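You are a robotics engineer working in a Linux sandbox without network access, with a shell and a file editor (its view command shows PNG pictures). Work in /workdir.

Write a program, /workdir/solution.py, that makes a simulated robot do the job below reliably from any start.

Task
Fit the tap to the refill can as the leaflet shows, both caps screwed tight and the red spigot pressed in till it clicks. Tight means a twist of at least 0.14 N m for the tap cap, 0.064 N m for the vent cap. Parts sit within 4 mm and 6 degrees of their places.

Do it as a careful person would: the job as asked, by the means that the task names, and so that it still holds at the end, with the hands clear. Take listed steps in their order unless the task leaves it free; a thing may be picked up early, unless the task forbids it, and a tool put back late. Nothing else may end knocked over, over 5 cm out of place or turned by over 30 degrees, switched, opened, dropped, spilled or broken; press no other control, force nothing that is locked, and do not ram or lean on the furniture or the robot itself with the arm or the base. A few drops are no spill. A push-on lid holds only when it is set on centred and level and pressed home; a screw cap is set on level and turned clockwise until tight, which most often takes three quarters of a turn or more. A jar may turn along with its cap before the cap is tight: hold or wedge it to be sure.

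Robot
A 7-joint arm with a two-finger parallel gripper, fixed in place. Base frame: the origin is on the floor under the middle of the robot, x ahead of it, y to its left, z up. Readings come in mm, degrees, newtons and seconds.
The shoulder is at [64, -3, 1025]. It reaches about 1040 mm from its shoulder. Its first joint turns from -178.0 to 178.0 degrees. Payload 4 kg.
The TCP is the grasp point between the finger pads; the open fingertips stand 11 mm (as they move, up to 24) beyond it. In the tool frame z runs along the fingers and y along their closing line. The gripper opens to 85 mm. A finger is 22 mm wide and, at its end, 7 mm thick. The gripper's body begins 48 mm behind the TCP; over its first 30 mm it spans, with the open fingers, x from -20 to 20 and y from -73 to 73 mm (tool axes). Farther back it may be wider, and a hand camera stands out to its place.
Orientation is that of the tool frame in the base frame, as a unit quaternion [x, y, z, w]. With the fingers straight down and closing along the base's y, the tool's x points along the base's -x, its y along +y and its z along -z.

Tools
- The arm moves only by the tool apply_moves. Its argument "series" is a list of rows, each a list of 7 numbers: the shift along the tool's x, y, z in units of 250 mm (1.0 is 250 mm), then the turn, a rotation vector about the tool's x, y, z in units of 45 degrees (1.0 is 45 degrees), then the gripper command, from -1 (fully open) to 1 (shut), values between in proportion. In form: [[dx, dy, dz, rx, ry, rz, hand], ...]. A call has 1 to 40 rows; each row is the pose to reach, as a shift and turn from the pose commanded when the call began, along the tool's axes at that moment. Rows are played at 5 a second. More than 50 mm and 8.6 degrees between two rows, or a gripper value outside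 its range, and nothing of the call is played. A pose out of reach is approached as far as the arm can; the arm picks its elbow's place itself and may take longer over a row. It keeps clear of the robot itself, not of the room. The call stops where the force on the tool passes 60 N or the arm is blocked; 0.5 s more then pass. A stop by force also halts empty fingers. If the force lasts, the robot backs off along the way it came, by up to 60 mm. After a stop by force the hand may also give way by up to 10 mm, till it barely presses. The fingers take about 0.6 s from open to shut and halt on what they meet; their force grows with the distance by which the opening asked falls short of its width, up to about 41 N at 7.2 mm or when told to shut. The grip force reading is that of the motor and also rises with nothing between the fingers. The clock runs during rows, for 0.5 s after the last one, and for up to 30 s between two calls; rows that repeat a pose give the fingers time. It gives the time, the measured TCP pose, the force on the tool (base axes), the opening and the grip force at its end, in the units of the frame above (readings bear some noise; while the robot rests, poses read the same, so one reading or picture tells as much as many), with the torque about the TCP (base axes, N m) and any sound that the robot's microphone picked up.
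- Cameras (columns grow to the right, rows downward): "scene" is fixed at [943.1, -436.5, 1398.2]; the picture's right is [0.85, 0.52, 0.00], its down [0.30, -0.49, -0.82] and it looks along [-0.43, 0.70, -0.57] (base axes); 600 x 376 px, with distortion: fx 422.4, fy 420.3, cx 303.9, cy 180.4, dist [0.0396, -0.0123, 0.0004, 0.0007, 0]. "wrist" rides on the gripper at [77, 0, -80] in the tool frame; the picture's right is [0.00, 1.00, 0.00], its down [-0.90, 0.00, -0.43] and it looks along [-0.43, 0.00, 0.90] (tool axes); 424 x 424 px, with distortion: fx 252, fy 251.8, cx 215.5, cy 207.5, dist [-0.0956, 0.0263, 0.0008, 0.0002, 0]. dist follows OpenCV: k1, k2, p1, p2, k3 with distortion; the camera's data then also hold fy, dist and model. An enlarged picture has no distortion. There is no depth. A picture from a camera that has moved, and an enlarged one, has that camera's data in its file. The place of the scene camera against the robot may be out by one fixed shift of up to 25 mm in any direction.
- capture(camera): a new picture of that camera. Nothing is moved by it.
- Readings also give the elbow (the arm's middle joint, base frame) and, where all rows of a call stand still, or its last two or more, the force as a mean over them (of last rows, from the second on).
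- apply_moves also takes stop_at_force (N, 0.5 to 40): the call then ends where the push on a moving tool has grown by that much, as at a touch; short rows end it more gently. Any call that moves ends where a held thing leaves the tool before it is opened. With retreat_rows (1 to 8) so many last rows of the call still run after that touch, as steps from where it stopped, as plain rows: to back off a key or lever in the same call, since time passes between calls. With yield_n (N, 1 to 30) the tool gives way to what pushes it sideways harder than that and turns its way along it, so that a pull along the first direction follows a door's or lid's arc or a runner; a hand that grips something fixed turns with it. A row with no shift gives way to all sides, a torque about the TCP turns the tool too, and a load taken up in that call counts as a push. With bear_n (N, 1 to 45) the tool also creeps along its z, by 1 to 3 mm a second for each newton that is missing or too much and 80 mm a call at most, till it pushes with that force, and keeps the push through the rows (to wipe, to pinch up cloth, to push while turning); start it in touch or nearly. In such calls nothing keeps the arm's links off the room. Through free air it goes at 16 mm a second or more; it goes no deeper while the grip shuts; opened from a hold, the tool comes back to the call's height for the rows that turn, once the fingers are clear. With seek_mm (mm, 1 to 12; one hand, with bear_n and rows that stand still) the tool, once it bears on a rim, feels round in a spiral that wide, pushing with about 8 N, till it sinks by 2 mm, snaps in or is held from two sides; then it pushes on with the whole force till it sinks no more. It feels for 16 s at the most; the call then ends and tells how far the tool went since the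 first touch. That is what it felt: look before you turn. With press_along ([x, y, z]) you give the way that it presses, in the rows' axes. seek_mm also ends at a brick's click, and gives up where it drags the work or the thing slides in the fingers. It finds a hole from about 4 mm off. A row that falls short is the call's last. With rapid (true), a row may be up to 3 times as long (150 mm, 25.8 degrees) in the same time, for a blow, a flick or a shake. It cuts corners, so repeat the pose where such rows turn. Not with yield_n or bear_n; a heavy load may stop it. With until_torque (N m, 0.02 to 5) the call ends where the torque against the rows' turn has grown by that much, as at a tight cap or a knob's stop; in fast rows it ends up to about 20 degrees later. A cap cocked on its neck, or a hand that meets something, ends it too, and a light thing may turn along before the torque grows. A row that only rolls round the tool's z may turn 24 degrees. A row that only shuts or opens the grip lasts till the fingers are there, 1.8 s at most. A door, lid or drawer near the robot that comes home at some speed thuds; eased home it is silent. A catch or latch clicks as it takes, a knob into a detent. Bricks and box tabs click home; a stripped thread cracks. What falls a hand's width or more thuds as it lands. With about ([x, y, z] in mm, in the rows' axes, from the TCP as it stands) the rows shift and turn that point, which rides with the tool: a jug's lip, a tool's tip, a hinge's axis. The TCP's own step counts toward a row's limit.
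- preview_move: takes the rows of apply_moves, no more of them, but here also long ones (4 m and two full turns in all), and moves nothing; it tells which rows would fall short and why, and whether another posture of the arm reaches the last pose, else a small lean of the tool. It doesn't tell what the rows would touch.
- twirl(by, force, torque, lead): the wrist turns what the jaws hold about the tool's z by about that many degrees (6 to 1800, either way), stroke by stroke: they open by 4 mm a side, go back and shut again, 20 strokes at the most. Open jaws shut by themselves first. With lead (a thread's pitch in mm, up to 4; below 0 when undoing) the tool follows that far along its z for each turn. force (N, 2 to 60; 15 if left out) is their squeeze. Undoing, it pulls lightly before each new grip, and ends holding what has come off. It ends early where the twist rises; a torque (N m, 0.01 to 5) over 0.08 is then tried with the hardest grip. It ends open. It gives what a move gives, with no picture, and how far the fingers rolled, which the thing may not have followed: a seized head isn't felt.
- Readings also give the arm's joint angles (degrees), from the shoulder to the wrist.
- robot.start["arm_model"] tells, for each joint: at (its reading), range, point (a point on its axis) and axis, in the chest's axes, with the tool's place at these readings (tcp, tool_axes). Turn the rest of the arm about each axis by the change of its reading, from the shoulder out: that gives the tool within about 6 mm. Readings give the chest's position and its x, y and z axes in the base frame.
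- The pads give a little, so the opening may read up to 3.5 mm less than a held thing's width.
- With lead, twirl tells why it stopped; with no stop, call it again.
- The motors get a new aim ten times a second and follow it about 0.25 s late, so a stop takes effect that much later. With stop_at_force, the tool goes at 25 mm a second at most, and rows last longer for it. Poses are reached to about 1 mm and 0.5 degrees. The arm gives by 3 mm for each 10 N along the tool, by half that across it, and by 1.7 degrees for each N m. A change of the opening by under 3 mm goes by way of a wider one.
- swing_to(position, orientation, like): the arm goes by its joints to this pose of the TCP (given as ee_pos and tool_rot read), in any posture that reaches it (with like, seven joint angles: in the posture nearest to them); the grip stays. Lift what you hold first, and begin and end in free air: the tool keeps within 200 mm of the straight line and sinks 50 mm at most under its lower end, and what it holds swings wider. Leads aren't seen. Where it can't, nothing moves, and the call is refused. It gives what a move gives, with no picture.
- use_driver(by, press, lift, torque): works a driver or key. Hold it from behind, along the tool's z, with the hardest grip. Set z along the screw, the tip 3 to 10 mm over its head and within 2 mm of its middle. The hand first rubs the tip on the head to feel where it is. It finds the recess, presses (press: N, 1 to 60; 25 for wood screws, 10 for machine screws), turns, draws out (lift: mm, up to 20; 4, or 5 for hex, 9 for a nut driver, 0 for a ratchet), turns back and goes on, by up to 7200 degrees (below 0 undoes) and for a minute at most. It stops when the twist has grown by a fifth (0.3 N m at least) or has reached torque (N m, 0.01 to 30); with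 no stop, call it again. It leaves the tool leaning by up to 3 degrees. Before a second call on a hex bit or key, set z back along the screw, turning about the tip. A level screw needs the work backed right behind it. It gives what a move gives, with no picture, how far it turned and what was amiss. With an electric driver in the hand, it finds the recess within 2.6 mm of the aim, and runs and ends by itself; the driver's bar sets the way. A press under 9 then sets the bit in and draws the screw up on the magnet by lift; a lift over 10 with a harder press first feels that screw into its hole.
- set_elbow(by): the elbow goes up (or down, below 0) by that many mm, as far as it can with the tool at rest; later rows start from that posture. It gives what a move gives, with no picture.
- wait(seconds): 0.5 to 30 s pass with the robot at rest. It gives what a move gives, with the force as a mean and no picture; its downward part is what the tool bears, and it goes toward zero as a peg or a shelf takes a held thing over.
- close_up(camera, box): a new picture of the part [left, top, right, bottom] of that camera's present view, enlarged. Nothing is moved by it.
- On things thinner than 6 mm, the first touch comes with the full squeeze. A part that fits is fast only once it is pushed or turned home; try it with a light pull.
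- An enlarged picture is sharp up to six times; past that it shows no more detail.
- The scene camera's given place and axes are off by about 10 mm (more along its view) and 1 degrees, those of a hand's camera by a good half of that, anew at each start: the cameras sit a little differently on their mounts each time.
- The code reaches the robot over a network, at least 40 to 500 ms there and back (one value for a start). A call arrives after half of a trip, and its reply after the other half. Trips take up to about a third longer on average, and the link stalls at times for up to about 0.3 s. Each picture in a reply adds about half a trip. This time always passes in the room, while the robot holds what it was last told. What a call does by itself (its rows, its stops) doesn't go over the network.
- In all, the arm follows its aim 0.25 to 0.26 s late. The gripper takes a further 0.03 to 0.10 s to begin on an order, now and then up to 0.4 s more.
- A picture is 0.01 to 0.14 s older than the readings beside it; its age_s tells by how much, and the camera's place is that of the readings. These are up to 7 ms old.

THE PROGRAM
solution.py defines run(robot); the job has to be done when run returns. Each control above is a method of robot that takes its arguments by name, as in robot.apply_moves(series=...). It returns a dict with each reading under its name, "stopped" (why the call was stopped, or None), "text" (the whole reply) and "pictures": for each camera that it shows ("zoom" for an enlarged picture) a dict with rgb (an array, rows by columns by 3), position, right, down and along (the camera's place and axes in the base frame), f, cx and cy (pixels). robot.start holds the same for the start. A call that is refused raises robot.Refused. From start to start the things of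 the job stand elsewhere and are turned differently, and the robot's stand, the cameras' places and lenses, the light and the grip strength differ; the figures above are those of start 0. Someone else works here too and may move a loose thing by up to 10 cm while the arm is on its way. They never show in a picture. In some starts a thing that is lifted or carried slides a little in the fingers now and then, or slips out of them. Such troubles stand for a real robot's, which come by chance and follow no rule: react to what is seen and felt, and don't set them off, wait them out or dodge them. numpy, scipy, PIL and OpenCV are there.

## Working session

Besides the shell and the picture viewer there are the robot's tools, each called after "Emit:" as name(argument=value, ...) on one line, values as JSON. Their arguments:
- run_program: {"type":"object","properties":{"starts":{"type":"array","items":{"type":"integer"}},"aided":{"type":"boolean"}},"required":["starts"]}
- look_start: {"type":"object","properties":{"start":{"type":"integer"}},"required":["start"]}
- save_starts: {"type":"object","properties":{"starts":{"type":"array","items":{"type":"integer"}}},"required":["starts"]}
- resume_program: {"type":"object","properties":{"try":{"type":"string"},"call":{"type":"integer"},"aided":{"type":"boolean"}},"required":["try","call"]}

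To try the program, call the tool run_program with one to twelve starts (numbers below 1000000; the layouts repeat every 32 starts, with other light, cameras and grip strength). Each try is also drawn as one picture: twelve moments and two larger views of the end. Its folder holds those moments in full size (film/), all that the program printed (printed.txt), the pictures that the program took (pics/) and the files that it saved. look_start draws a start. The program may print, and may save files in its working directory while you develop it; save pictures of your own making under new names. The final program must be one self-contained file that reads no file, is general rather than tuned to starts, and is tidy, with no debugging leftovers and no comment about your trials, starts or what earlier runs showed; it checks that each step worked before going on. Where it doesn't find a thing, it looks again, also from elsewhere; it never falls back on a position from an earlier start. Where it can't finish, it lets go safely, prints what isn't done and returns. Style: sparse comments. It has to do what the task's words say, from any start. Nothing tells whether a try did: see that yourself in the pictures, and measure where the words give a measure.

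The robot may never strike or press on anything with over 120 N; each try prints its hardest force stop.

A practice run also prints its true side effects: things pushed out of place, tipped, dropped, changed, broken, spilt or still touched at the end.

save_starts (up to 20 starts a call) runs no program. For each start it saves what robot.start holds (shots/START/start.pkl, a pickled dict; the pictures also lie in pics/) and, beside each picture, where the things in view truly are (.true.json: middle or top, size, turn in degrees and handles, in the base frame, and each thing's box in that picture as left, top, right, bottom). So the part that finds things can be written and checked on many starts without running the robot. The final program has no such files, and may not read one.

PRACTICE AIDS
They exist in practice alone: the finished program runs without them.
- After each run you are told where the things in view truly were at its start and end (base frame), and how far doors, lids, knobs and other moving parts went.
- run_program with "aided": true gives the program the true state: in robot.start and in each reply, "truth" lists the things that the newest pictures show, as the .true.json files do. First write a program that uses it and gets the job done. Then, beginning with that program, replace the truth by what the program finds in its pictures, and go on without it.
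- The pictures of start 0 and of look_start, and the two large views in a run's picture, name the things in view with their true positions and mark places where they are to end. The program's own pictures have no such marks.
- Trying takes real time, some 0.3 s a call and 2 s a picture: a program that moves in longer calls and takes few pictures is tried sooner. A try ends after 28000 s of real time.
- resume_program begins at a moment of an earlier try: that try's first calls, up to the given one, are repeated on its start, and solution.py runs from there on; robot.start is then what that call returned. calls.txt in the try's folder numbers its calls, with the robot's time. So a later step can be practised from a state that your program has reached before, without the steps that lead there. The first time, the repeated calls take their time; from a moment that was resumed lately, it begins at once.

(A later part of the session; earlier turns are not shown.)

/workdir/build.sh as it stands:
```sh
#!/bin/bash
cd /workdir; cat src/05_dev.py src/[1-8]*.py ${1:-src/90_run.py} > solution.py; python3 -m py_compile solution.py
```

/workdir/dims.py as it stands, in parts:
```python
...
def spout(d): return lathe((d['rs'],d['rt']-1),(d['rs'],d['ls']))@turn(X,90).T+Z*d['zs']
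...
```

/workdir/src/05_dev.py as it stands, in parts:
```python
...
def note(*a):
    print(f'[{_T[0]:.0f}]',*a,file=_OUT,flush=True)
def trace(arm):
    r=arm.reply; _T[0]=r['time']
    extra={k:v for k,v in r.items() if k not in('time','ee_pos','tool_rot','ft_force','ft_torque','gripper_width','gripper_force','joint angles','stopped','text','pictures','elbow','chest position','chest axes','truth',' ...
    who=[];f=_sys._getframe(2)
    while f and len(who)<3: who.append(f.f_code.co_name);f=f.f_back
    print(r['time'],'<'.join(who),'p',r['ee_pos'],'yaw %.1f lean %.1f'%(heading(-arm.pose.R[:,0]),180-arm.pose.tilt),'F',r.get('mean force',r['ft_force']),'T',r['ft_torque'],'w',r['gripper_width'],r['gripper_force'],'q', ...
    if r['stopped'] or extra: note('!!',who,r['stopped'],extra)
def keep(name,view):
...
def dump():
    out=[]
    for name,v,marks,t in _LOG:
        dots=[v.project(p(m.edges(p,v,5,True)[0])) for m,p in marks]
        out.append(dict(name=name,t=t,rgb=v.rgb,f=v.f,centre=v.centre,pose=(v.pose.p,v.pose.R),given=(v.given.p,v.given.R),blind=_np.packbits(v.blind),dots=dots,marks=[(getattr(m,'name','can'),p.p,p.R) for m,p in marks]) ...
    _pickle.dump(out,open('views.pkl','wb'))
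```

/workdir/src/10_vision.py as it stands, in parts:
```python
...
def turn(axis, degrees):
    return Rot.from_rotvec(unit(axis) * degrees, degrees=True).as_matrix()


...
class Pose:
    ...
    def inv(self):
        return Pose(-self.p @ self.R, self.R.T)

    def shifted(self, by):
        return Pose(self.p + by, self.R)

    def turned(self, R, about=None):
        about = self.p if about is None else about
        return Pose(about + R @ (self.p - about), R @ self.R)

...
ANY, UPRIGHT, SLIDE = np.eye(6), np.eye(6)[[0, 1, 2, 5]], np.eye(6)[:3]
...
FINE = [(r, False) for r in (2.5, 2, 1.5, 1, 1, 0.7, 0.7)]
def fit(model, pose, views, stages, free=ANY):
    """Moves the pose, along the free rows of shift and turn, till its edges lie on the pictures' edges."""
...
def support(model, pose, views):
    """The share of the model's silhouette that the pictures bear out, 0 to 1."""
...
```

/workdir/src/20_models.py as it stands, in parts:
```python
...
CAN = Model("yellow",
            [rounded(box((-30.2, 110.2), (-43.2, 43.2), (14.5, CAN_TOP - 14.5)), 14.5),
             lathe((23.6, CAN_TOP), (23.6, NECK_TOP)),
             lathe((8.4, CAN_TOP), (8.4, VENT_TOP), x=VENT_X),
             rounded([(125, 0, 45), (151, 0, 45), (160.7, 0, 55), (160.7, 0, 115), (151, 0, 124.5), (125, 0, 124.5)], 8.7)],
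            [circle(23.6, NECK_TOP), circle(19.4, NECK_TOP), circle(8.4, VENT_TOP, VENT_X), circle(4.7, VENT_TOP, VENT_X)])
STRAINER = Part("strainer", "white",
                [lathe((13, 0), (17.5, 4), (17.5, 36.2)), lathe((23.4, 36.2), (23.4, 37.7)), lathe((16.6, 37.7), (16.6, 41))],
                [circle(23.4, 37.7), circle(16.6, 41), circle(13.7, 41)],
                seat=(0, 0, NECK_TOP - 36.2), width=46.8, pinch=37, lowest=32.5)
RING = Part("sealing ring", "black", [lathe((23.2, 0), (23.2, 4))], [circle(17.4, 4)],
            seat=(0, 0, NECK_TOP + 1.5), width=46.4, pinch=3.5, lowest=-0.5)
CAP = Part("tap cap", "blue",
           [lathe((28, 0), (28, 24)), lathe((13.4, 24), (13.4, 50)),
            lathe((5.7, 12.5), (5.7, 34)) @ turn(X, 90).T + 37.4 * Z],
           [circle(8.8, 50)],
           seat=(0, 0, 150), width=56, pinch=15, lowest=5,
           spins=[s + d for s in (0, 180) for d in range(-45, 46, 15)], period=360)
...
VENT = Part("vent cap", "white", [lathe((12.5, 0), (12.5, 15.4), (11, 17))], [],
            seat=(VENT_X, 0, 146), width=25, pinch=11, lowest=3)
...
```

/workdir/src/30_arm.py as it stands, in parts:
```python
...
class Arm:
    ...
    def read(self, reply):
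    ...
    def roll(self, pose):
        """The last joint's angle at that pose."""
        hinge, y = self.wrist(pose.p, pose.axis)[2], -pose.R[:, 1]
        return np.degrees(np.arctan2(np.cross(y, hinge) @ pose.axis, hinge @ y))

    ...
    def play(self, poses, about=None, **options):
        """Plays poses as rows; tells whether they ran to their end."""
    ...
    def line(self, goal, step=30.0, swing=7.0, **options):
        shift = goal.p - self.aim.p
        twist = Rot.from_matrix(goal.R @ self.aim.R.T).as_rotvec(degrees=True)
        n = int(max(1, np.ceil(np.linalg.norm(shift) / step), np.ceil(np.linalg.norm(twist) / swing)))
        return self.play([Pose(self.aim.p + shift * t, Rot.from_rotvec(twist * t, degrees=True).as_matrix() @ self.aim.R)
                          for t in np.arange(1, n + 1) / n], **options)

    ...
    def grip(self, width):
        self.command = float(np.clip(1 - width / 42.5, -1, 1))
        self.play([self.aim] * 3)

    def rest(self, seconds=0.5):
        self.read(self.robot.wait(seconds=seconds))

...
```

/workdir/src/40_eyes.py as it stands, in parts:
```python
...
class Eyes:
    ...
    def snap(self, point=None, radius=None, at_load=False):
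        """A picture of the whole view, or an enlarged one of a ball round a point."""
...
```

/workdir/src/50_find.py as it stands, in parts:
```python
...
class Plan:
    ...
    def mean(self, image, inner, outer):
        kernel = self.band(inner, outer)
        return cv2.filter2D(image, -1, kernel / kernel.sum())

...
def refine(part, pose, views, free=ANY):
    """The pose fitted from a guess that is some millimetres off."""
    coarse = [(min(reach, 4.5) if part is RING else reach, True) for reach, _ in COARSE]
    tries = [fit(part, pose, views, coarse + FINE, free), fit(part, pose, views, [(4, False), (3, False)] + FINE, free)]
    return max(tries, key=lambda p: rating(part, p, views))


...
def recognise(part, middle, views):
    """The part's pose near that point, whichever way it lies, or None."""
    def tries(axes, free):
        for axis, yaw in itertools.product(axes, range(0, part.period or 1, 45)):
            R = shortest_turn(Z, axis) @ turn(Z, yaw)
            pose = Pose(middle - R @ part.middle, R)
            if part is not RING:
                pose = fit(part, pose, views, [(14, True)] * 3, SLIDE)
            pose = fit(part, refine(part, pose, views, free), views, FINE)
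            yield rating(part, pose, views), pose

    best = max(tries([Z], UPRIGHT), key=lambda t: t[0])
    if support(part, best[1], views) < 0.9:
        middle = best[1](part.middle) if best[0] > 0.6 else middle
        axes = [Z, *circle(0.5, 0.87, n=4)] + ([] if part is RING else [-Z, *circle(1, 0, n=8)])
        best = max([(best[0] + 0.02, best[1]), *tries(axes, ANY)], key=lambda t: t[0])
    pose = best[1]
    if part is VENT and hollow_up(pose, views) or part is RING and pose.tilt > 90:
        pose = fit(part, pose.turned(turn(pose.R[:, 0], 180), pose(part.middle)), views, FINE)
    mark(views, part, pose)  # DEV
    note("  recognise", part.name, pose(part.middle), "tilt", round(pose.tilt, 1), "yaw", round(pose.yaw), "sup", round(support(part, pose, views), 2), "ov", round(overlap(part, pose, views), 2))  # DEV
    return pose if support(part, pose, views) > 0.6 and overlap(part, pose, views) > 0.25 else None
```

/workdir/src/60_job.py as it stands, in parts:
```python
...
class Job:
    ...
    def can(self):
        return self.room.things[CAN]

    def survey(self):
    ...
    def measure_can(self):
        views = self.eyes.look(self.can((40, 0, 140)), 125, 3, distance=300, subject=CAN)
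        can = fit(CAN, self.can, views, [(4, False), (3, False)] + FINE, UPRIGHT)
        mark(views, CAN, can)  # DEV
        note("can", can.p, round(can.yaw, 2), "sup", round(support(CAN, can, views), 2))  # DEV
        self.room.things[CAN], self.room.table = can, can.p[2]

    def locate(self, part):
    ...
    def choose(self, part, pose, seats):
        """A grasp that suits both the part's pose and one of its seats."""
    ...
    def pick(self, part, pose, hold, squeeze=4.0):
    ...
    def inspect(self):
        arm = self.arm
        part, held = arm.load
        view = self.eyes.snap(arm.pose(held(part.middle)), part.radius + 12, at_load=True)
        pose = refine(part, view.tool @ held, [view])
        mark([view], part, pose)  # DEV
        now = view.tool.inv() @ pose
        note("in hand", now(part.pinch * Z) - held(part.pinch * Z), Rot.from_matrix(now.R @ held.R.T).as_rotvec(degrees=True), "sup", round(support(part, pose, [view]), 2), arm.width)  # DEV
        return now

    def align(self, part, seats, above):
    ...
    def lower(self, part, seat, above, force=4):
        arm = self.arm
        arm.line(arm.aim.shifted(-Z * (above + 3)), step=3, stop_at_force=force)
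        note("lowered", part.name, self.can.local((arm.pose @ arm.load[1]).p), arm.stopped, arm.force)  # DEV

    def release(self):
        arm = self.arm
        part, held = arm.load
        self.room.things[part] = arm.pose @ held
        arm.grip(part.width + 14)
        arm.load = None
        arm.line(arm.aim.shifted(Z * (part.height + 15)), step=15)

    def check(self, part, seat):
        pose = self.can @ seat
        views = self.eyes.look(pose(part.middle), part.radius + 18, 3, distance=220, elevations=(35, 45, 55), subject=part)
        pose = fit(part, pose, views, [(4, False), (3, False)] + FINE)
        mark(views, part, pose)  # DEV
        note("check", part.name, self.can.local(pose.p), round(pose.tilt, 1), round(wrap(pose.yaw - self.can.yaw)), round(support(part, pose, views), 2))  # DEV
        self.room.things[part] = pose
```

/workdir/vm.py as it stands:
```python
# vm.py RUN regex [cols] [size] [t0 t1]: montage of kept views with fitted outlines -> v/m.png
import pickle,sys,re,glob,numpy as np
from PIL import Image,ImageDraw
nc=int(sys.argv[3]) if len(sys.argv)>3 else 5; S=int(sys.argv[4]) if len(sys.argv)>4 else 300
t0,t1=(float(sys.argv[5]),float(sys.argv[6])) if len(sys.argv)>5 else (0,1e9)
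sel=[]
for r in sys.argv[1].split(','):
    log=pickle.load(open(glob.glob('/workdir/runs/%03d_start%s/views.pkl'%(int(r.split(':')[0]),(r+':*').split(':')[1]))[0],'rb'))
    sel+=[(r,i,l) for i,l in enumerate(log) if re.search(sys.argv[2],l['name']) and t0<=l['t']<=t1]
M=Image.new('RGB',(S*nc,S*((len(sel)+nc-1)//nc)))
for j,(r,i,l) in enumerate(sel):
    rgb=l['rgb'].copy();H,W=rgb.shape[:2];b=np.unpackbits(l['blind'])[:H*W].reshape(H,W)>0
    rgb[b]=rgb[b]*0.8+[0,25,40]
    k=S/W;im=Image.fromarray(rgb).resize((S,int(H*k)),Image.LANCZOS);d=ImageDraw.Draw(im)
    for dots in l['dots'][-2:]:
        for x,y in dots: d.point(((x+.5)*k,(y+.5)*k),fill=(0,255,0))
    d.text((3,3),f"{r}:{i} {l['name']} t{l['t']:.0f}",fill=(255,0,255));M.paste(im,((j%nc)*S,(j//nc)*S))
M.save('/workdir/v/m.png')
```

```bash
cd /workdir && python3 vm.py 10 'look|pick|inspect|align' 6 280 155 400; awk '$1>168 && $1<228' runs/010_start9/trace.txt | cut -c1-170
```

```text
169.0 play<travel<look p [485.8, 361.4, 920.9] yaw 83.7 lean 25.7 F [0.09, 0.05, -0.13] T [0.0, -0.03, 0.0] w 60.9 0.1 q [38, 26, 2, 104, -18, 26, -121]  
203.3 play<travel<pick p [533.6, 391.3, 823.0] yaw 176.9 lean 0.1 F [0.46, 0.31, 0.12] T [0.01, -0.03, 0.0] w 70.2 0.1 q [33, 54, -14, 64, 13, 63, -51]  
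204.2 play<line<settle p [533.7, 391.4, 823.2] yaw 176.9 lean 0.1 F [0.42, -0.06, -0.16] T [0.0, 0.0, 0.05] w 70.2 0.1 q [33, 54, -14, 64, 13, 63, -51]  
204.9 play<line<settle p [532.8, 391.2, 822.0] yaw 176.9 lean 0.1 F [1.0, 0.1, -0.5] T [-0.04, 0.0, -0.01] w 70.2 0.1 q [33, 54, -14, 64, 13, 63, -51]  
205.8 play<line<settle p [533.2, 390.0, 823.4] yaw 176.9 lean 0.1 F [0.1, -0.2, -1.2] T [0.03, -0.02, 0.0] w 70.2 0.1 q [33, 54, -14, 65, 13, 63, -51]  
206.6 play<line<settle p [533.0, 390.1, 823.1] yaw 176.9 lean 0.1 F [1.1, 0.1, 1.3] T [0.01, -0.02, 0.02] w 70.2 0.1 q [33, 54, -14, 65, 13, 63, -51]  
209.8 play<line<pick p [534.0, 390.8, 763.9] yaw 176.9 lean 0.1 F [-0.4, 0.2, 0.7] T [0.01, 0.05, 0.01] w 70.2 0.0 q [33, 59, -13, 66, 14, 57, -51]  
211.2 play<grip<pick p [534.0, 390.9, 764.2] yaw 176.9 lean 0.1 F [0.05, -0.19, 0.01] T [0.02, 0.03, 0.01] w 56.5 33.4 q [33, 58, -13, 66, 14, 57, -51]  
212.6 play<line<pick p [533.4, 391.0, 803.5] yaw 176.9 lean 0.0 F [-0.2, 0.0, -0.8] T [-0.01, -0.01, 0.0] w 56.5 33.6 q [33, 55, -14, 65, 13, 61, -50]  
221.0 play<travel<align p [334.5, 529.4, 946.5] yaw 28.2 lean 0.1 F [-0.11, 0.17, -0.6] T [0.02, -0.01, -0.01] w 56.5 33.8 q [41, 54, -55, 58, 42, 85, 122]  
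224.4 raise_elbow<travel<align p [335.2, 531.2, 946.3] yaw 28.2 lean 0.3 F [0.2, -0.8, -0.3] T [0.01, -0.02, -0.03] w 56.5 32.7 q [63, 44, 0, 59, 0, 77, 146]  
225.2 play<line<settle p [335.3, 531.0, 946.5] yaw 28.2 lean 0.3 F [-0.49, -0.27, -0.37] T [-0.01, 0.0, 0.01] w 56.5 32.9 q [63, 44, 0, 59, 0, 77, 146]  
227.4 play<line<lower p [335.5, 531.4, 934.5] yaw 28.2 lean 0.3 F [-0.2, 0.1, 0.8] T [0.01, 0.04, -0.01] w 56.5 33.1 q [62, 45, 0, 60, 0, 75, 146] stopped in row 6: the f
```

View /workdir/v/m.png

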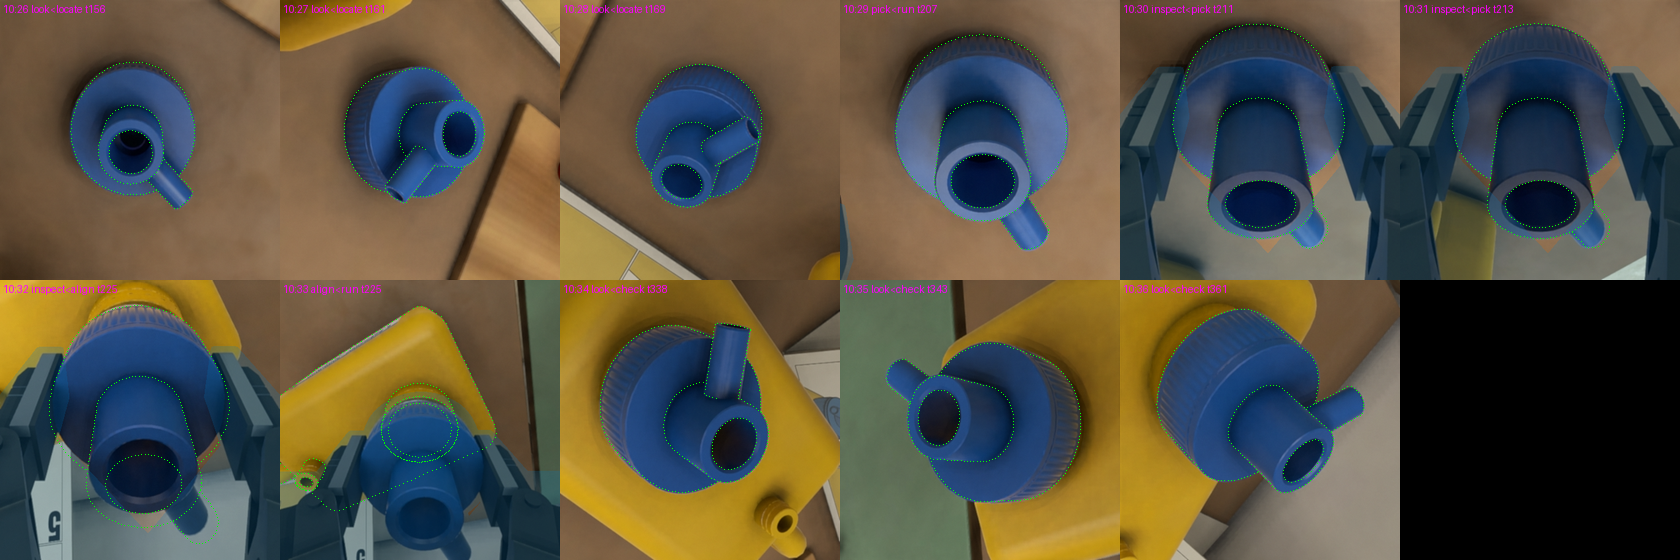

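```bash
cd /workdir && cat >> src/05_dev.py <<'E'
class Counted:
    def __init__(s,robot): s._r=robot; s.n=0; s.start=robot.start; s.Refused=robot.Refused
    def __getattr__(s,k):
        def f(**a):
            s.n+=1; return getattr(s._r,k)(**a)
        return f
def save(job,name):
    class P(_pickle.Pickler):
        def persistent_id(s,o):
            if o is job.robot: return 'robot'
            for k in ('CAN','STRAINER','RING','CAP','SPIGOT','VENT','BOARD'):
                if o is globals()[k]: return k
            if isinstance(o,type) and o.__name__ in ('Job','Arm','Eyes','Room','Pose','Model','Solid','View','Plan','Part'): return o.__name__
    with open(name+'.pkl','wb') as f: P(f).dump(job)
    note('SAVED',name,'call',job.robot.n)
def load(robot,path):
    class U(_pickle.Unpickler):
        def persistent_load(s,k): return robot if k=='robot' else globals()[k]
    return U(open(path,'rb')).load()
E
python3 - <<'E'
p='src/05_dev.py';s=open(p).read()
s=s.replace("""if k not in('time',""","""if not k.startswith('stopped') and k not in('time',""").replace("r['stopped'] or '',extra","(r['stopped'] or '')[:70],extra").replace("note('!!',who,r['stopped'],extra)","note('!!',who[1:],(r['stopped'] or '')[:90],str(extra or '')[:200])")
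open(p,'w').write(s)
p='src/60_job.py';s=open(p).read()
s=s.replace("arm.stopped, arm.force)  # DEV","arm.force)  # DEV")
s=s.replace("pose = refine(part, view.tool @ held, [view])","pose = fit(part, view.tool @ held, [view], FINE)")
open(p,'w').write(s)
p='src/50_find.py';s=open(p).read()
s=s.replace("if support(part, best[1], views) < 0.9:","if best[0] < 1.1:")
open(p,'w').write(s)
E
cat > e7.py <<'E'

def st(job,tag):
    arm=job.arm;c=job.can.inv()@arm.pose@arm.load[1]
    note(tag,c.p,'yaw %.0f'%c.yaw,'J7',arm.joints[6],'F',arm.force,'T',arm.reply['ft_torque'][2],arm.width)
def screw(job,part,limit,step=30,strokes=6,bear=5):
    arm=job.arm
    for stroke in range(strokes):
        while arm.joints[6]>-135:
            arm.play([arm.aim.turned(turn(Z,-a*step/3)) for a in (1,2,3,3)],bear_n=bear,until_torque=limit);st(job,'turn')
            if arm.stopped: return
        w=arm.pose@arm.load[1];z=arm.aim
        arm.grip(part.width+18);arm.line(z.shifted(Z*50));arm.line(arm.aim.turned(turn(Z,179.9)),swing=8);arm.line(arm.aim.shifted(-Z*50));arm.grip(part.width-8)
        arm.load=part,arm.pose.inv()@w
def run(robot):
    job=Job(Counted(robot));arm=job.arm
    try:
        job.survey()
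        for part,above in ((STRAINER,48),(RING,14)):
            pose=job.locate(part)
            seats=[part.seat@Pose(R=turn(Z,a)) for a in range(0,360,15)]
            hold=job.choose(part,pose,seats)
            job.pick(part,pose,hold)
            seat=job.align(part,seats,above)
            job.lower(part,seat,above)
            job.release()
        part=CAP;pose=job.locate(part)
        seats=[part.seat@Pose(R=turn(Z,a)) for a in range(0,360,15)]
        hold=job.choose(part,pose,seats)
        job.pick(part,pose,hold,8)
        save(job,'cap')
        seats=[s for s in seats if arm.roll(job.can@s@hold)>135]
        seat=job.align(part,seats,32)
        job.lower(part,seat,32)
        st(job,'set')
        screw(job,CAP,0.3)
        save(job,'tight')
        for k in range(3): arm.rest();st(job,'rest')
        job.release()
        job.check(part,job.can.inv()@job.room.things[CAP])
        save(job,'capped')
    finally: dump()
E
./build.sh e7.py
```

```text
(no output)
```

Emit:
run_program(starts=[9])

```text
start 9: the program ran to its end; ended at 267 s after 145 calls; force stops 0; side effects: none; picture: runs/011_start9/film.png
truly, at the start (base frame, mm): refill can middle [392.0, 498.0, 823.0], turned -32.0 degrees; strainer cup middle [712.0, 146.0, 761.0], turned 73.0 degrees; sealing ring middle [532.0, 238.0, 764.0], turned -45.0 degrees; tap cap middle [529.0, 389.0, 765.0], turned -64.0 degrees; tap spigot middle [636.0, 334.0, 771.0], turned 4.0 degrees; vent cap middle [493.0, 186.0, 748.0], turned -129.0 degrees
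truly, at the end (base frame, mm): refill can middle [393.0, 497.0, 823.0], turned -32.0 degrees; tap cap middle [334.0, 530.0, 918.0], turned -62.0 degrees; tap spigot middle [636.0, 334.0, 771.0], turned 4.0 degrees; vent cap middle [493.0, 186.0, 748.0], turned -129.0 degrees; sample flask middle [63.0, 736.0, 750.0], turned -48.0 degrees; soap bar middle [-4.0, 675.0, 751.0], turned -41.0 degrees; soap paste tub middle [126.0, 805.0, 750.0], turned -45.0 degrees
```

```bash
cd /workdir && grep -v "travel\|candidate" runs/011_start9/notes.txt | cut -c1-160 | tail -n +14
```

```text
[89] can again [0.53 0.31 0.  ] 0.1 1.0
[93] !! ['line', 'lower'] stopped in row 17: the force on the tool changed by as much as was asked; the commanded po 
[93] lowered strainer [  0.8    0.1  134.28] [0.7 0.1 0.9]
[112]   recognise sealing ring [532.36 238.41 763.33] tilt 0.8 yaw -4 sup 0.98 ov 0.48
[112] grasp sealing ring spin 15 lean 0 gap 7.6
[120] hover [ 0.31 -0.15  0.  ] 0.99
[122] down [-0.49  0.26  0.07] None
[124] gripped 46.6 16.4
[124] in hand [-0.21 -0.09 -2.49] [ 5.22  1.63 -0.32] sup 1.0 46.6
[125] in hand [-0.69 -0.11 -1.33] [ 5.1  -0.79  1.  ] sup 0.85 46.6
[131] in hand [-0.65 -0.11 -1.48] [ 5.   -0.36  1.67] sup 0.96 46.6
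[131] can again [ 0.33 -0.05  0.  ] -0.02 0.99
[134] !! ['line', 'lower'] stopped in row 6: the force on the tool changed by as much as was asked; the commanded pos 
[134] lowered sealing ring [  0.66   0.44 169.09] [ 0.8 -0.4  1.2]
[151]   recognise tap cap [532.76 390.84 764.38] tilt 0.6 yaw -64 sup 0.69 ov 0.95
[151] grasp tap cap spin 150 lean 0 gap 6.8
[161] hover [-0.09 -0.05  0.  ] 0.65
[164] down [ 0.24 -0.74 -1.31] None
[166] gripped 56.8 32.9
[166] in hand [ 0.41 -0.29 -0.8 ] [-0.2  -0.17 -0.58] sup 0.94 56.8
[167] in hand [ 0.5  -0.22 -0.86] [-0.27 -0.11 -0.64] sup 0.98 56.8
[167] SAVED cap call 88
[173] in hand [ 0.78 -0.28 -1.01] [-0.23  0.04 -0.51] sup 0.93 56.8
[173] can again [-0.39 -0.39  0.  ] -0.11 0.99
[176] !! ['line', 'lower'] stopped in row 9: the force on the tool changed by as much as was asked; the commanded pos 
[176] lowered tap cap [  0.05   0.15 162.84] [-0.2 -0.5  0.6]
[176] set [  0.05   0.15 162.84] yaw 0 J7 140.4 F [-0.2 -0.5  0.6] T 0.0 56.8
[177] turn [  0.17   0.35 162.34] yaw -30 J7 113.1 F [-1.  -0.8  5. ] T 0.02 56.8
[179] turn [  0.29   0.06 161.94] yaw -60 J7 85.8 F [-0.4 -1.6  3.8] T 0.03 56.8
[180] turn [  0.51  -0.08 161.54] yaw -90 J7 58.5 F [-0.8 -1.   5. ] T 0.06 56.8
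[182] turn [  0.67  -0.21 161.04] yaw -120 J7 31.2 F [ 0.4 -1.4  4.4] T 0.01 56.8
[184] turn [  0.76  -0.46 160.64] yaw -150 J7 3.9 F [-0.3 -1.1  4.8] T 0.01 56.8
[185] turn [  0.76  -0.52 160.34] yaw -180 J7 -23.0 F [-1.9 -1.7  4.7] T 0.05 56.8
[187] turn [  0.58  -0.71 159.94] yaw 150 J7 -50.5 F [-1.4 -0.8  4.8] T 0.0 56.8
[188] turn [  0.31  -0.75 159.24] yaw 120 J7 -77.9 F [0.2 0.  5.3] T 0.06 56.8
[190] turn [  0.15  -0.75 158.84] yaw 90 J7 -105.3 F [-1.  -0.4  4.9] T 0.03 56.8
[191] turn [ -0.07  -0.4  158.84] yaw 60 J7 -132.7 F [ 0.5 -0.8  4.9] T 0.03 56.8
[193] turn [ -0.13  -0.09 158.44] yaw 30 J7 -160.4 F [-1.1 -1.3  3.7] T 0.04 56.8
[205] turn [  0.02   0.2  157.94] yaw 0 J7 -24.1 F [-1.8  1.2  4.5] T -0.02 56.9
[207] turn [  0.13   0.46 157.74] yaw -30 J7 -51.0 F [-1.5  2.3  4.2] T 0.02 56.9
[208] turn [  0.51   0.53 157.34] yaw -60 J7 -78.4 F [-1.4  1.8  5.8] T 0.02 56.9
[210] turn [  0.68   0.02 156.84] yaw -90 J7 -105.7 F [-2.1  1.   5. ] T 0.01 56.5
[212] turn [  1.03  -0.25 156.44] yaw -120 J7 -133.3 F [-1.1  1.   3.7] T 0.03 56.5
[213] turn [  1.03  -0.45 156.04] yaw -150 J7 -160.9 F [-3.6  1.1  5.2] T 0.02 56.5
[226] turn [  0.87  -0.66 155.64] yaw -179 J7 -25.5 F [-2.8 -0.7  4.8] T 0.02 56.7
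[227] turn [  0.6   -1.08 155.34] yaw 151 J7 -52.7 F [-3.1  0.5  4.7] T 0.03 56.7
[229] turn [  0.27  -1.13 154.94] yaw 120 J7 -80.0 F [-2.8 -0.2  3.9] T 0.0 56.7
[230] turn [  0.06  -0.88 154.25] yaw 90 J7 -107.0 F [-3.3  0.4  4.6] T 0.03 56.7
[232] turn [  0.17  -0.2  153.85] yaw 61 J7 -134.2 F [-3.1 -0.1  6.3] T -0.03 56.7
[233] turn [  0.24   0.39 153.55] yaw 30 J7 -161.9 F [-2.   0.6  6.2] T 0.03 56.7
[246] turn [  0.44   0.86 153.15] yaw 0 J7 -26.9 F [-1.3  1.6  5.2] T 0.07 56.5
[248] !! ['screw', 'run'] stopped in row 4: the torque grew by the amount asked; the commanded pose is now the measu 
[248] turn [  0.96   0.97 152.65] yaw -29 J7 -53.1 F [-0.2 -0.9  1.3] T -0.18 56.5
[248] SAVED tight call 134
[249] rest [  0.87   0.92 152.65] yaw -29 J7 -53.1 F [-0.71 -0.41  1.12] T 0.12 56.5
[250] rest [  0.87   0.92 152.65] yaw -29 J7 -53.1 F [-0.73 -0.48  0.89] T -0.05 56.5
[251] rest [  0.82   1.   152.65] yaw -29 J7 -53.0 F [-1.01 -0.26  1.06] T 0.21 56.5
[267] check tap cap [  1.35   0.07 152.73] 0.4 -29 0.75
[267] SAVED capped call 145
```

```bash
cd /workdir
python3 - <<'E'
s=open('e7.py').read()
s=s[:s.index('def run(robot)')]
open('e_common.py','w').write(s)
open('e8.py','w').write(s+'''
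def regrip(job,part,by):
    arm=job.arm;w=arm.pose@arm.load[1];z=arm.aim
    arm.grip(part.width+18);arm.line(z.shifted(Z*50));arm.line(arm.aim.turned(turn(Z,by)),swing=8);arm.line(arm.aim.shifted(-Z*50));arm.grip(part.width-8)
    arm.load=part,arm.pose.inv()@w
def spin(job,by,**o):
    arm=job.arm;n=int(np.ceil(by/15));arm.play([arm.aim.turned(turn(Z,-by*k/n)) for k in [*range(1,n+1),n]],**o)
def run(robot):
    job=load(Counted(robot),'/workdir/runs/011_start9/cap.pkl');arm=job.arm;part=CAP;hold=arm.load[1].inv()
    try:
        seats=[part.seat]
        seat=job.align(part,seats,32)
        job.lower(part,seat,32)
        st(job,'set')
        spin(job,300,bear_n=5);st(job,'t');regrip(job,part,179.9)
        spin(job,180,bear_n=5);st(job,'t');regrip(job,part,179.9)
        spin(job,180,bear_n=5);st(job,'t');regrip(job,part,179.9)
        spin(job,40,bear_n=5);st(job,'t')
        save(job,'near')
        for k in range(30):
            spin(job,4);T=[arm.reply['ft_torque'][2]]
            for i in range(3): arm.rest();T.append(arm.reply['ft_torque'][2])
            st(job,str(T))
        note(arm.reply['text'])
        job.release()
        job.check(part,job.can.inv()@job.room.things[CAP])
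    finally: dump()
''')
E
./build.sh e8.py
```

```text
(no output)
```

Emit:
resume_program(try="011_start9", call=88)

```text
start 9: the program ran to its end; ended at 404 s after 157 calls; force stops 0; side effects: none; picture: runs/012_start9/film.png
truly, at the start (base frame, mm): refill can middle [392.0, 498.0, 823.0], turned -32.0 degrees; strainer cup middle [712.0, 146.0, 761.0], turned 73.0 degrees; sealing ring middle [532.0, 238.0, 764.0], turned -45.0 degrees; tap cap middle [529.0, 389.0, 765.0], turned -64.0 degrees; tap spigot middle [636.0, 334.0, 771.0], turned 4.0 degrees; vent cap middle [493.0, 186.0, 748.0], turned -129.0 degrees
truly, at the end (base frame, mm): refill can middle [321.0, 469.0, 823.0], turned -105.0 degrees; tap cap middle [335.0, 535.0, 918.0], turned -137.0 degrees; tap spigot middle [636.0, 334.0, 771.0], turned 4.0 degrees; vent cap middle [493.0, 186.0, 748.0], turned -129.0 degrees; sample flask middle [63.0, 736.0, 750.0], turned -48.0 degrees; soap bar middle [-4.0, 675.0, 751.0], turned -41.0 degrees; soap paste tub middle [126.0, 805.0, 750.0], turned -45.0 degrees
```

```bash
cd /workdir && grep -v "travel\|candidate" runs/012*/notes.txt | cut -c1-200
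```

```text
[175] in hand [ 0.96 -0.26 -1.26] [-0.01  0.35 -0.53] sup 0.93 56.8
[175] can again [-0.52 -0.2   0.  ] -0.16 0.97
[178] !! ['line', 'lower'] stopped in row 8: the force on the tool changed by as much as was asked; the commanded pos 
[178] lowered tap cap [ -0.21   0.3  162.64] [-0.1 -0.1  0.5]
[178] set [ -0.21   0.3  162.64] yaw -0 J7 141.7 F [-0.1 -0.1  0.5] T 0.0 56.8
[186] t [ -0.19  -0.21 158.44] yaw 60 J7 -131.9 F [-1.  -0.3  3.6] T 0.01 56.8
[203] t [  0.62   0.12 155.94] yaw -120 J7 -132.6 F [0.  0.3 4.9] T 0.03 56.7
[220] t [  0.03  -0.36 153.14] yaw 60 J7 -133.1 F [ 0.9 -1.9  3.7] T -0.03 56.7
[232] t [ -0.16  -0.17 152.64] yaw 21 J7 -7.8 F [-1.7 -2.4  5.4] T -0.03 56.6
[232] SAVED near call 26
[236] [-0.02, 0.06, 0.0, -0.04] [ -0.23  -0.06 152.54] yaw 17 J7 -11.5 F [-2.79 -2.28  4.7 ] T -0.04 56.6
[240] [0.02, -0.03, -0.04, 0.03] [ -0.21   0.02 152.54] yaw 13 J7 -15.0 F [-2.44 -2.49  4.46] T 0.03 56.6
[245] [-0.05, 0.0, -0.01, 0.0] [ -0.25   0.16 152.44] yaw 9 J7 -18.6 F [-2.55 -2.27  4.93] T 0.0 56.6
[249] [0.24, 0.23, 0.18, 0.22] [ -0.2    0.21 152.34] yaw 5 J7 -21.6 F [-2.68 -2.47  4.81] T 0.22 56.6
[254] [0.24, 0.24, 0.25, 0.2] [ -0.23   0.36 152.34] yaw 1 J7 -25.5 F [-1.25 -1.31  4.41] T 0.2 56.6
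[258] [-0.05, 0.04, 0.01, 0.0] [ -0.24   0.34 152.24] yaw -3 J7 -29.5 F [-2.58 -2.72  5.17] T 0.0 56.6
[262] [-0.03, 0.0, -0.01, -0.03] [ -0.19   0.32 152.13] yaw -7 J7 -33.1 F [-3.17 -2.31  5.26] T -0.03 57.1
[266] [0.01, 0.0, -0.02, -0.07] [  0.05   0.4  151.93] yaw -11 J7 -36.8 F [-2.8  -2.47  4.9 ] T -0.07 57.1
[271] [-0.01, -0.01, -0.02, 0.04] [  0.05   0.43 151.93] yaw -15 J7 -40.4 F [-2.85 -2.05  4.93] T 0.04 57.1
[275] [0.0, 0.02, -0.01, 0.0] [  0.01   0.47 151.83] yaw -19 J7 -43.9 F [-1.44  0.77  4.02] T 0.0 57.1
[279] [0.04, 0.02, 0.01, 0.04] [  0.05   0.52 151.73] yaw -23 J7 -47.7 F [-0.84 -1.01  4.32] T 0.04 56.3
[284] [0.15, 0.07, 0.02, -0.14] [  0.07   0.72 151.63] yaw -28 J7 -51.2 F [-1.19 -1.18  5.05] T -0.14 56.3
[288] [0.15, -0.07, -0.04, 0.36] [ -0.15   1.11 151.24] yaw -31 J7 -54.4 F [-0.4  -0.09  4.58] T 0.36 56.3
[292] [0.36, 0.4, 0.46, 0.32] [ -0.06   1.15 150.64] yaw -35 J7 -58.1 F [-1.2   0.64  3.94] T 0.32 56.3
[296] [0.47, 0.39, 0.26, -0.1] [  0.51   1.49 149.84] yaw -39 J7 -61.7 F [ 0.57 -0.89  2.78] T -0.1 56.3
[301] [0.43, 0.29, 0.22, -0.21] [ -0.02   1.64 149.64] yaw -43 J7 -65.6 F [-0.96  0.14  1.1 ] T -0.21 56.3
[305] [0.44, 0.21, -0.05, -0.16] [  0.24   1.08 149.44] yaw -47 J7 -68.9 F [ 0.21 -0.68  0.83] T -0.16 56.3
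[309] [0.14, 0.14, -0.06, 0.12] [  0.91   1.11 149.24] yaw -51 J7 -71.5 F [-0.92  0.49  1.05] T 0.12 56.3
[314] [0.06, 0.26, -0.1, -0.19] [ -0.08   1.61 149.34] yaw -55 J7 -75.5 F [ 0.65 -0.91  1.06] T -0.19 56.3
[318] [0.26, 0.28, -0.08, -0.09] [ -0.09   2.   149.34] yaw -60 J7 -79.2 F [-0.24  0.89 -0.18] T -0.09 56.3
[322] [0.09, 0.06, 0.11, 0.03] [ -0.14   1.16 149.14] yaw -63 J7 -82.7 F [ 1.   -0.81  0.51] T 0.03 56.3
[326] [0.15, 0.04, -0.04, 0.14] [ -0.24   1.02 149.04] yaw -67 J7 -86.2 F [-0.03  0.23  0.66] T 0.14 56.3
[331] [0.34, 0.14, -0.07, -0.09] [  0.42   0.96 148.94] yaw -71 J7 -89.6 F [-0.23  0.71  0.61] T -0.09 56.3
[335] [0.41, 0.33, 0.09, 0.04] [  1.03   1.31 148.74] yaw -75 J7 -93.5 F [ 0.51 -0.68 -0.26] T 0.04 56.3
[339] [0.35, 0.13, -0.07, -0.09] [  0.75   0.85 148.94] yaw -79 J7 -97.1 F [-0.31  0.6  -0.4 ] T -0.09 55.6
[344] [0.07, 0.06, 0.33, 0.3] [  1.55   1.24 148.84] yaw -83 J7 -100.6 F [ 2.45 -0.81  0.1 ] T 0.3 55.6
[348] [0.05, 0.05, 0.13, 0.25] [  0.7    1.02 148.84] yaw -87 J7 -104.4 F [-0.42  0.34  0.86] T 0.25 55.6
[353] [0.15, 0.24, 0.25, 0.04] [  1.28   0.4  148.94] yaw -91 J7 -107.8 F [ 3.47 -1.14 -0.27] T 0.04 55.6
[358] [0.13, 0.03, 0.0, 0.08] [  0.43   0.94 148.94] yaw -95 J7 -111.8 F [ 0.43  1.76 -0.46] T 0.08 55.6
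[362] [0.34, 0.23, 0.36, 0.19] [  0.45   0.89 149.04] yaw -99 J7 -115.2 F [ 1.74 -1.84 -2.42] T 0.19 55.7
[362] time: 362.1
ee_pos: [337.3, 532.5, 905.8]
tool_rot: [0.81, -0.587, -0.001, 0.001]
ft_force: [2.6, -1.4, -5.3]
mean force: [1.74, -1.84, -2.42]
ft_torque: [0.09, 0.02, 0.19]
gripper_width: 55.7
gripper_force: 30.0
joint angles: [80.6, 49.9, 41.1, 63.9, -31.2, 76.5, -115.2]
elbow: [121.1, 320.8, 1292.3]
chest position: [-0.2, 0.3, 1024.8]
chest axes: [[1.0, 0.0, -0.0001], [0.0, 1.0, -0.0001], [0.0001, 0.0001, 1.0]]
[404] check tap cap [  1.    -0.36 152.97] 0.5 -105 0.85
```

```bash
cd /workdir
python3 - <<'E'
s=open('e8.py').read()
s=s[:s.index('def run(robot)')]
open('e_common.py','w').write(s)
open('e9.py','w').write(s+'''
def run(robot):
    job=load(Counted(robot),'/workdir/runs/012_start9/near.pkl');arm=job.arm;part=CAP;hold=arm.load[1].inv()
    def canyaw():
        v=job.eyes.snap();c=fit(CAN,job.can,[v],[(4,False)]*3+FINE,UPRIGHT[[0,1,3]]);return round(c.yaw,1)
    try:
        arm.grip(0)
        for k in range(24):
            spin(job,4 if k<11 else 3,bear_n=25);T=[arm.reply['ft_torque'][2]]
            for i in range(2): arm.play([arm.aim],bear_n=25);T.append(arm.reply['ft_torque'][2])
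            st(job,str(T)+str(canyaw() if k>8 else ''))
        job.release()
    finally: dump()
''')
E
./build.sh e9.py
```

```text
(no output)
```

Emit:
resume_program(try="012_start9", call=114)

```text
start 9: the program ran to its end; ended at 302 s after 90 calls; force stops 0; side effects: none; picture: runs/013_start9/film.png
truly, at the start (base frame, mm): refill can middle [392.0, 498.0, 823.0], turned -32.0 degrees; strainer cup middle [712.0, 146.0, 761.0], turned 73.0 degrees; sealing ring middle [532.0, 238.0, 764.0], turned -45.0 degrees; tap cap middle [529.0, 389.0, 765.0], turned -64.0 degrees; tap spigot middle [636.0, 334.0, 771.0], turned 4.0 degrees; vent cap middle [493.0, 186.0, 748.0], turned -129.0 degrees
truly, at the end (base frame, mm): refill can middle [355.0, 473.0, 823.0], turned -76.0 degrees; tap cap middle [335.0, 535.0, 918.0], turned -75.0 degrees; tap spigot middle [636.0, 334.0, 771.0], turned 4.0 degrees; vent cap middle [493.0, 186.0, 748.0], turned -129.0 degrees; soap paste tub middle [126.0, 805.0, 750.0], turned -45.0 degrees; sample flask middle [63.0, 736.0, 750.0], turned -48.0 degrees; tap leaflet middle [724.0, 453.0, 873.0], turned -48.0 degrees; soap bar middle [-4.0, 675.0, 751.0], turned -41.0 degrees; tap parts board middle [605.0, 251.0, 758.0], turned -45.0 degrees
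```

```bash
cd /workdir && grep -v "travel\|candidate" runs/013*/notes.txt | cut -c1-200
```

```text
[235] [-0.06, 0.04, 0.04] [  0.19   0.29 154.94] yaw 16 J7 -11.3 F [-4.5 -7.5 23.8] T 0.04 56.7
[238] [0.07, 0.0, 0.0] [  0.24   0.48 154.83] yaw 12 J7 -14.8 F [-5.4 -8.8 26.3] T 0.0 56.7
[240] [0.16, 0.16, 0.15] [  0.2    0.58 154.64] yaw 9 J7 -18.0 F [-5.9 -7.1 26.9] T 0.15 56.7
[243] [0.24, 0.18, 0.21] [  0.29   0.66 154.64] yaw 5 J7 -21.4 F [-5.5 -6.  24.3] T 0.21 56.7
[245] [0.26, 0.26, 0.22] [  0.3    0.81 154.54] yaw 1 J7 -24.8 F [-5.2 -6.8 23.8] T 0.22 56.7
[248] [0.72, 0.69, 0.58] [  0.18   4.06 153.44] yaw -2 J7 -28.4 F [-2.3 -1.5 24.1] T 0.58 56.6
[251] [0.55, 0.54, 0.55] [  0.35   4.32 151.34] yaw -6 J7 -32.0 F [-1.9 -1.9 24.1] T 0.55 56.6
[253] [0.42, 0.42, 0.37] [  0.63   4.68 149.34] yaw -11 J7 -35.9 F [-2.5 -1.3 24. ] T 0.37 56.6
[256] [0.83, 0.82, 0.79] [  0.75   4.65 148.14] yaw -14 J7 -38.7 F [-1.5 -1.3 24.8] T 0.79 56.4
[258] [0.67, 0.71, 0.7]-34.4 [  1.07   4.63 148.14] yaw -18 J7 -42.5 F [-1.  -2.4 24.1] T 0.7 56.4
[261] [0.9, 0.88, 0.89]-33.8 [  0.53   4.97 148.14] yaw -22 J7 -46.0 F [-0.3 -0.6 25.8] T 0.89 56.4
[264] [1.0, 0.97, 0.99]-30.9 [  0.65   4.82 148.14] yaw -24 J7 -48.2 F [ 0.3 -1.9 25.6] T 0.99 56.4
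[267] [0.96, 0.9, 0.94]-31.3 [  0.44   4.82 148.14] yaw -28 J7 -51.2 F [-0.9 -1.4 25. ] T 0.94 56.4
[270] [0.73, 0.69, 0.71]-33.8 [  0.46   4.84 148.14] yaw -31 J7 -54.4 F [-1.6 -1.2 26.1] T 0.71 56.4
[272] [0.89, 0.87, 0.86]-31.9 [  0.99   4.79 148.14] yaw -34 J7 -56.8 F [-0.3 -0.4 24.8] T 0.86 56.1
[275] [0.85, 0.83, 0.87]-32.5 [  1.2    4.81 148.14] yaw -37 J7 -59.3 F [-0.9 -0.6 24.9] T 0.87 56.1
[278] [0.82, 0.8, 0.79]-31.1 [  0.57   5.36 148.24] yaw -40 J7 -62.4 F [-0.5 -0.5 24.5] T 0.79 56.1
[281] [0.97, 0.97, 0.96]-31.4 [  0.76   5.48 148.24] yaw -43 J7 -64.8 F [ 0.7 -0.5 24.5] T 0.96 56.1
[284] [0.94, 0.88, 0.89]-32.9 [  0.47   5.42 148.24] yaw -46 J7 -67.6 F [-1.1  0.  24.7] T 0.89 56.1
[287] [0.76, 0.78, 0.77]-31.6 [  0.73   5.   148.24] yaw -49 J7 -70.5 F [-1.  -1.7 24.4] T 0.77 56.1
[289] [0.73, 0.73, 0.74]-32.6 [  0.74   4.65 148.24] yaw -52 J7 -73.1 F [-1.   0.  23.9] T 0.74 56.1
[292] [0.89, 0.86, 0.8]-32.3 [  0.66   4.44 148.24] yaw -55 J7 -75.9 F [-0.9 -0.1 24.6] T 0.8 55.7
[295] [0.71, 0.66, 0.61]-31.1 [  0.95   4.16 148.34] yaw -58 J7 -78.8 F [-1.2 -0.5 25. ] T 0.61 55.7
[298] [0.81, 0.8, 0.76]-30.2 [  0.36   4.38 148.34] yaw -61 J7 -81.2 F [-1.2 -1.6 24.4] T 0.76 55.7
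```

```bash
cd /workdir
python3 - <<'E'
s=open('e_common.py').read()
open('e10.py','w').write(s+'''
def creep(job,step,n,limit,bear):
    arm=job.arm;hi=0
    for k in range(n):
        spin(job,step,bear_n=bear);T=[arm.reply['ft_torque'][2]]
        for i in range(2): arm.play([arm.aim],bear_n=bear);T.append(arm.reply['ft_torque'][2])
        st(job,str(T));hi+=np.mean(T)>limit
        if hi>2: break
def run(robot):
    job=Job(Counted(robot));arm=job.arm
    try:
        job.survey()
        part=CAP;pose=job.locate(part)
        seats=[part.seat]
        hold=job.choose(part,pose,seats)
        job.pick(part,pose,hold,8)
        seat=job.align(part,seats,32)
        job.lower(part,seat,32)
        st(job,'set')
        done=0
        while done<680:
            by=min(680-done,arm.joints[6]+140);spin(job,by,bear_n=5,until_torque=0.15);done+=by;st(job,'t');regrip(job,part,179.9)
        creep(job,5,24,0.5,12)
        job.release()
        r=job.robot.capture(camera='scene');note([t for t in r.get('truth',{}) if 'cap' in str(t)] )
        part=VENT;pose=job.locate(part)
        seats=[part.seat@Pose(R=turn(Z,a)) for a in range(0,360,15)]
        hold=job.choose(part,pose,seats)
        job.pick(part,pose,hold,8)
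        job.measure_can()
        save(job,'vent')
        seats=[s for s in seats if arm.roll(job.can@s@hold)>135]
        seat=job.align(part,seats,22)
        job.lower(part,seat,22)
        st(job,'set')
        screw(job,part,0.12,45)
        save(job,'venttight')
        creep(job,4,10,0.3,5)
        job.release()
        job.check(part,job.can.inv()@job.room.things[VENT])
    finally: dump()
''')
E
./build.sh e10.py
```

```text
(no output)
```

Emit:
run_program(starts=[9], aided=true)

```text
start 9: the program ran to its end; ended at 305 s after 178 calls; force stops 0; side effects: none; picture: runs/014_start9/film.png
truly, at the start (base frame, mm): refill can middle [392.0, 498.0, 823.0], turned -32.0 degrees; strainer cup middle [712.0, 146.0, 761.0], turned 73.0 degrees; sealing ring middle [532.0, 238.0, 764.0], turned -45.0 degrees; tap cap middle [529.0, 389.0, 765.0], turned -64.0 degrees; tap spigot middle [636.0, 334.0, 771.0], turned 4.0 degrees; vent cap middle [493.0, 186.0, 748.0], turned -129.0 degrees
truly, at the end (base frame, mm): refill can middle [371.0, 480.0, 823.0], turned -54.0 degrees; strainer cup middle [712.0, 146.0, 761.0], turned 73.0 degrees; sealing ring middle [532.0, 238.0, 764.0], turned -45.0 degrees; tap cap middle [330.0, 529.0, 919.0], turned -38.0 degrees; tap spigot middle [636.0, 334.0, 771.0], turned 4.0 degrees; vent cap middle [419.0, 475.0, 893.0], turned -88.0 degrees; tap parts board middle [605.0, 251.0, 758.0], turned -45.0 degrees; tap leaflet middle [724.0, 453.0, 873.0], turned -48.0 degrees
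```

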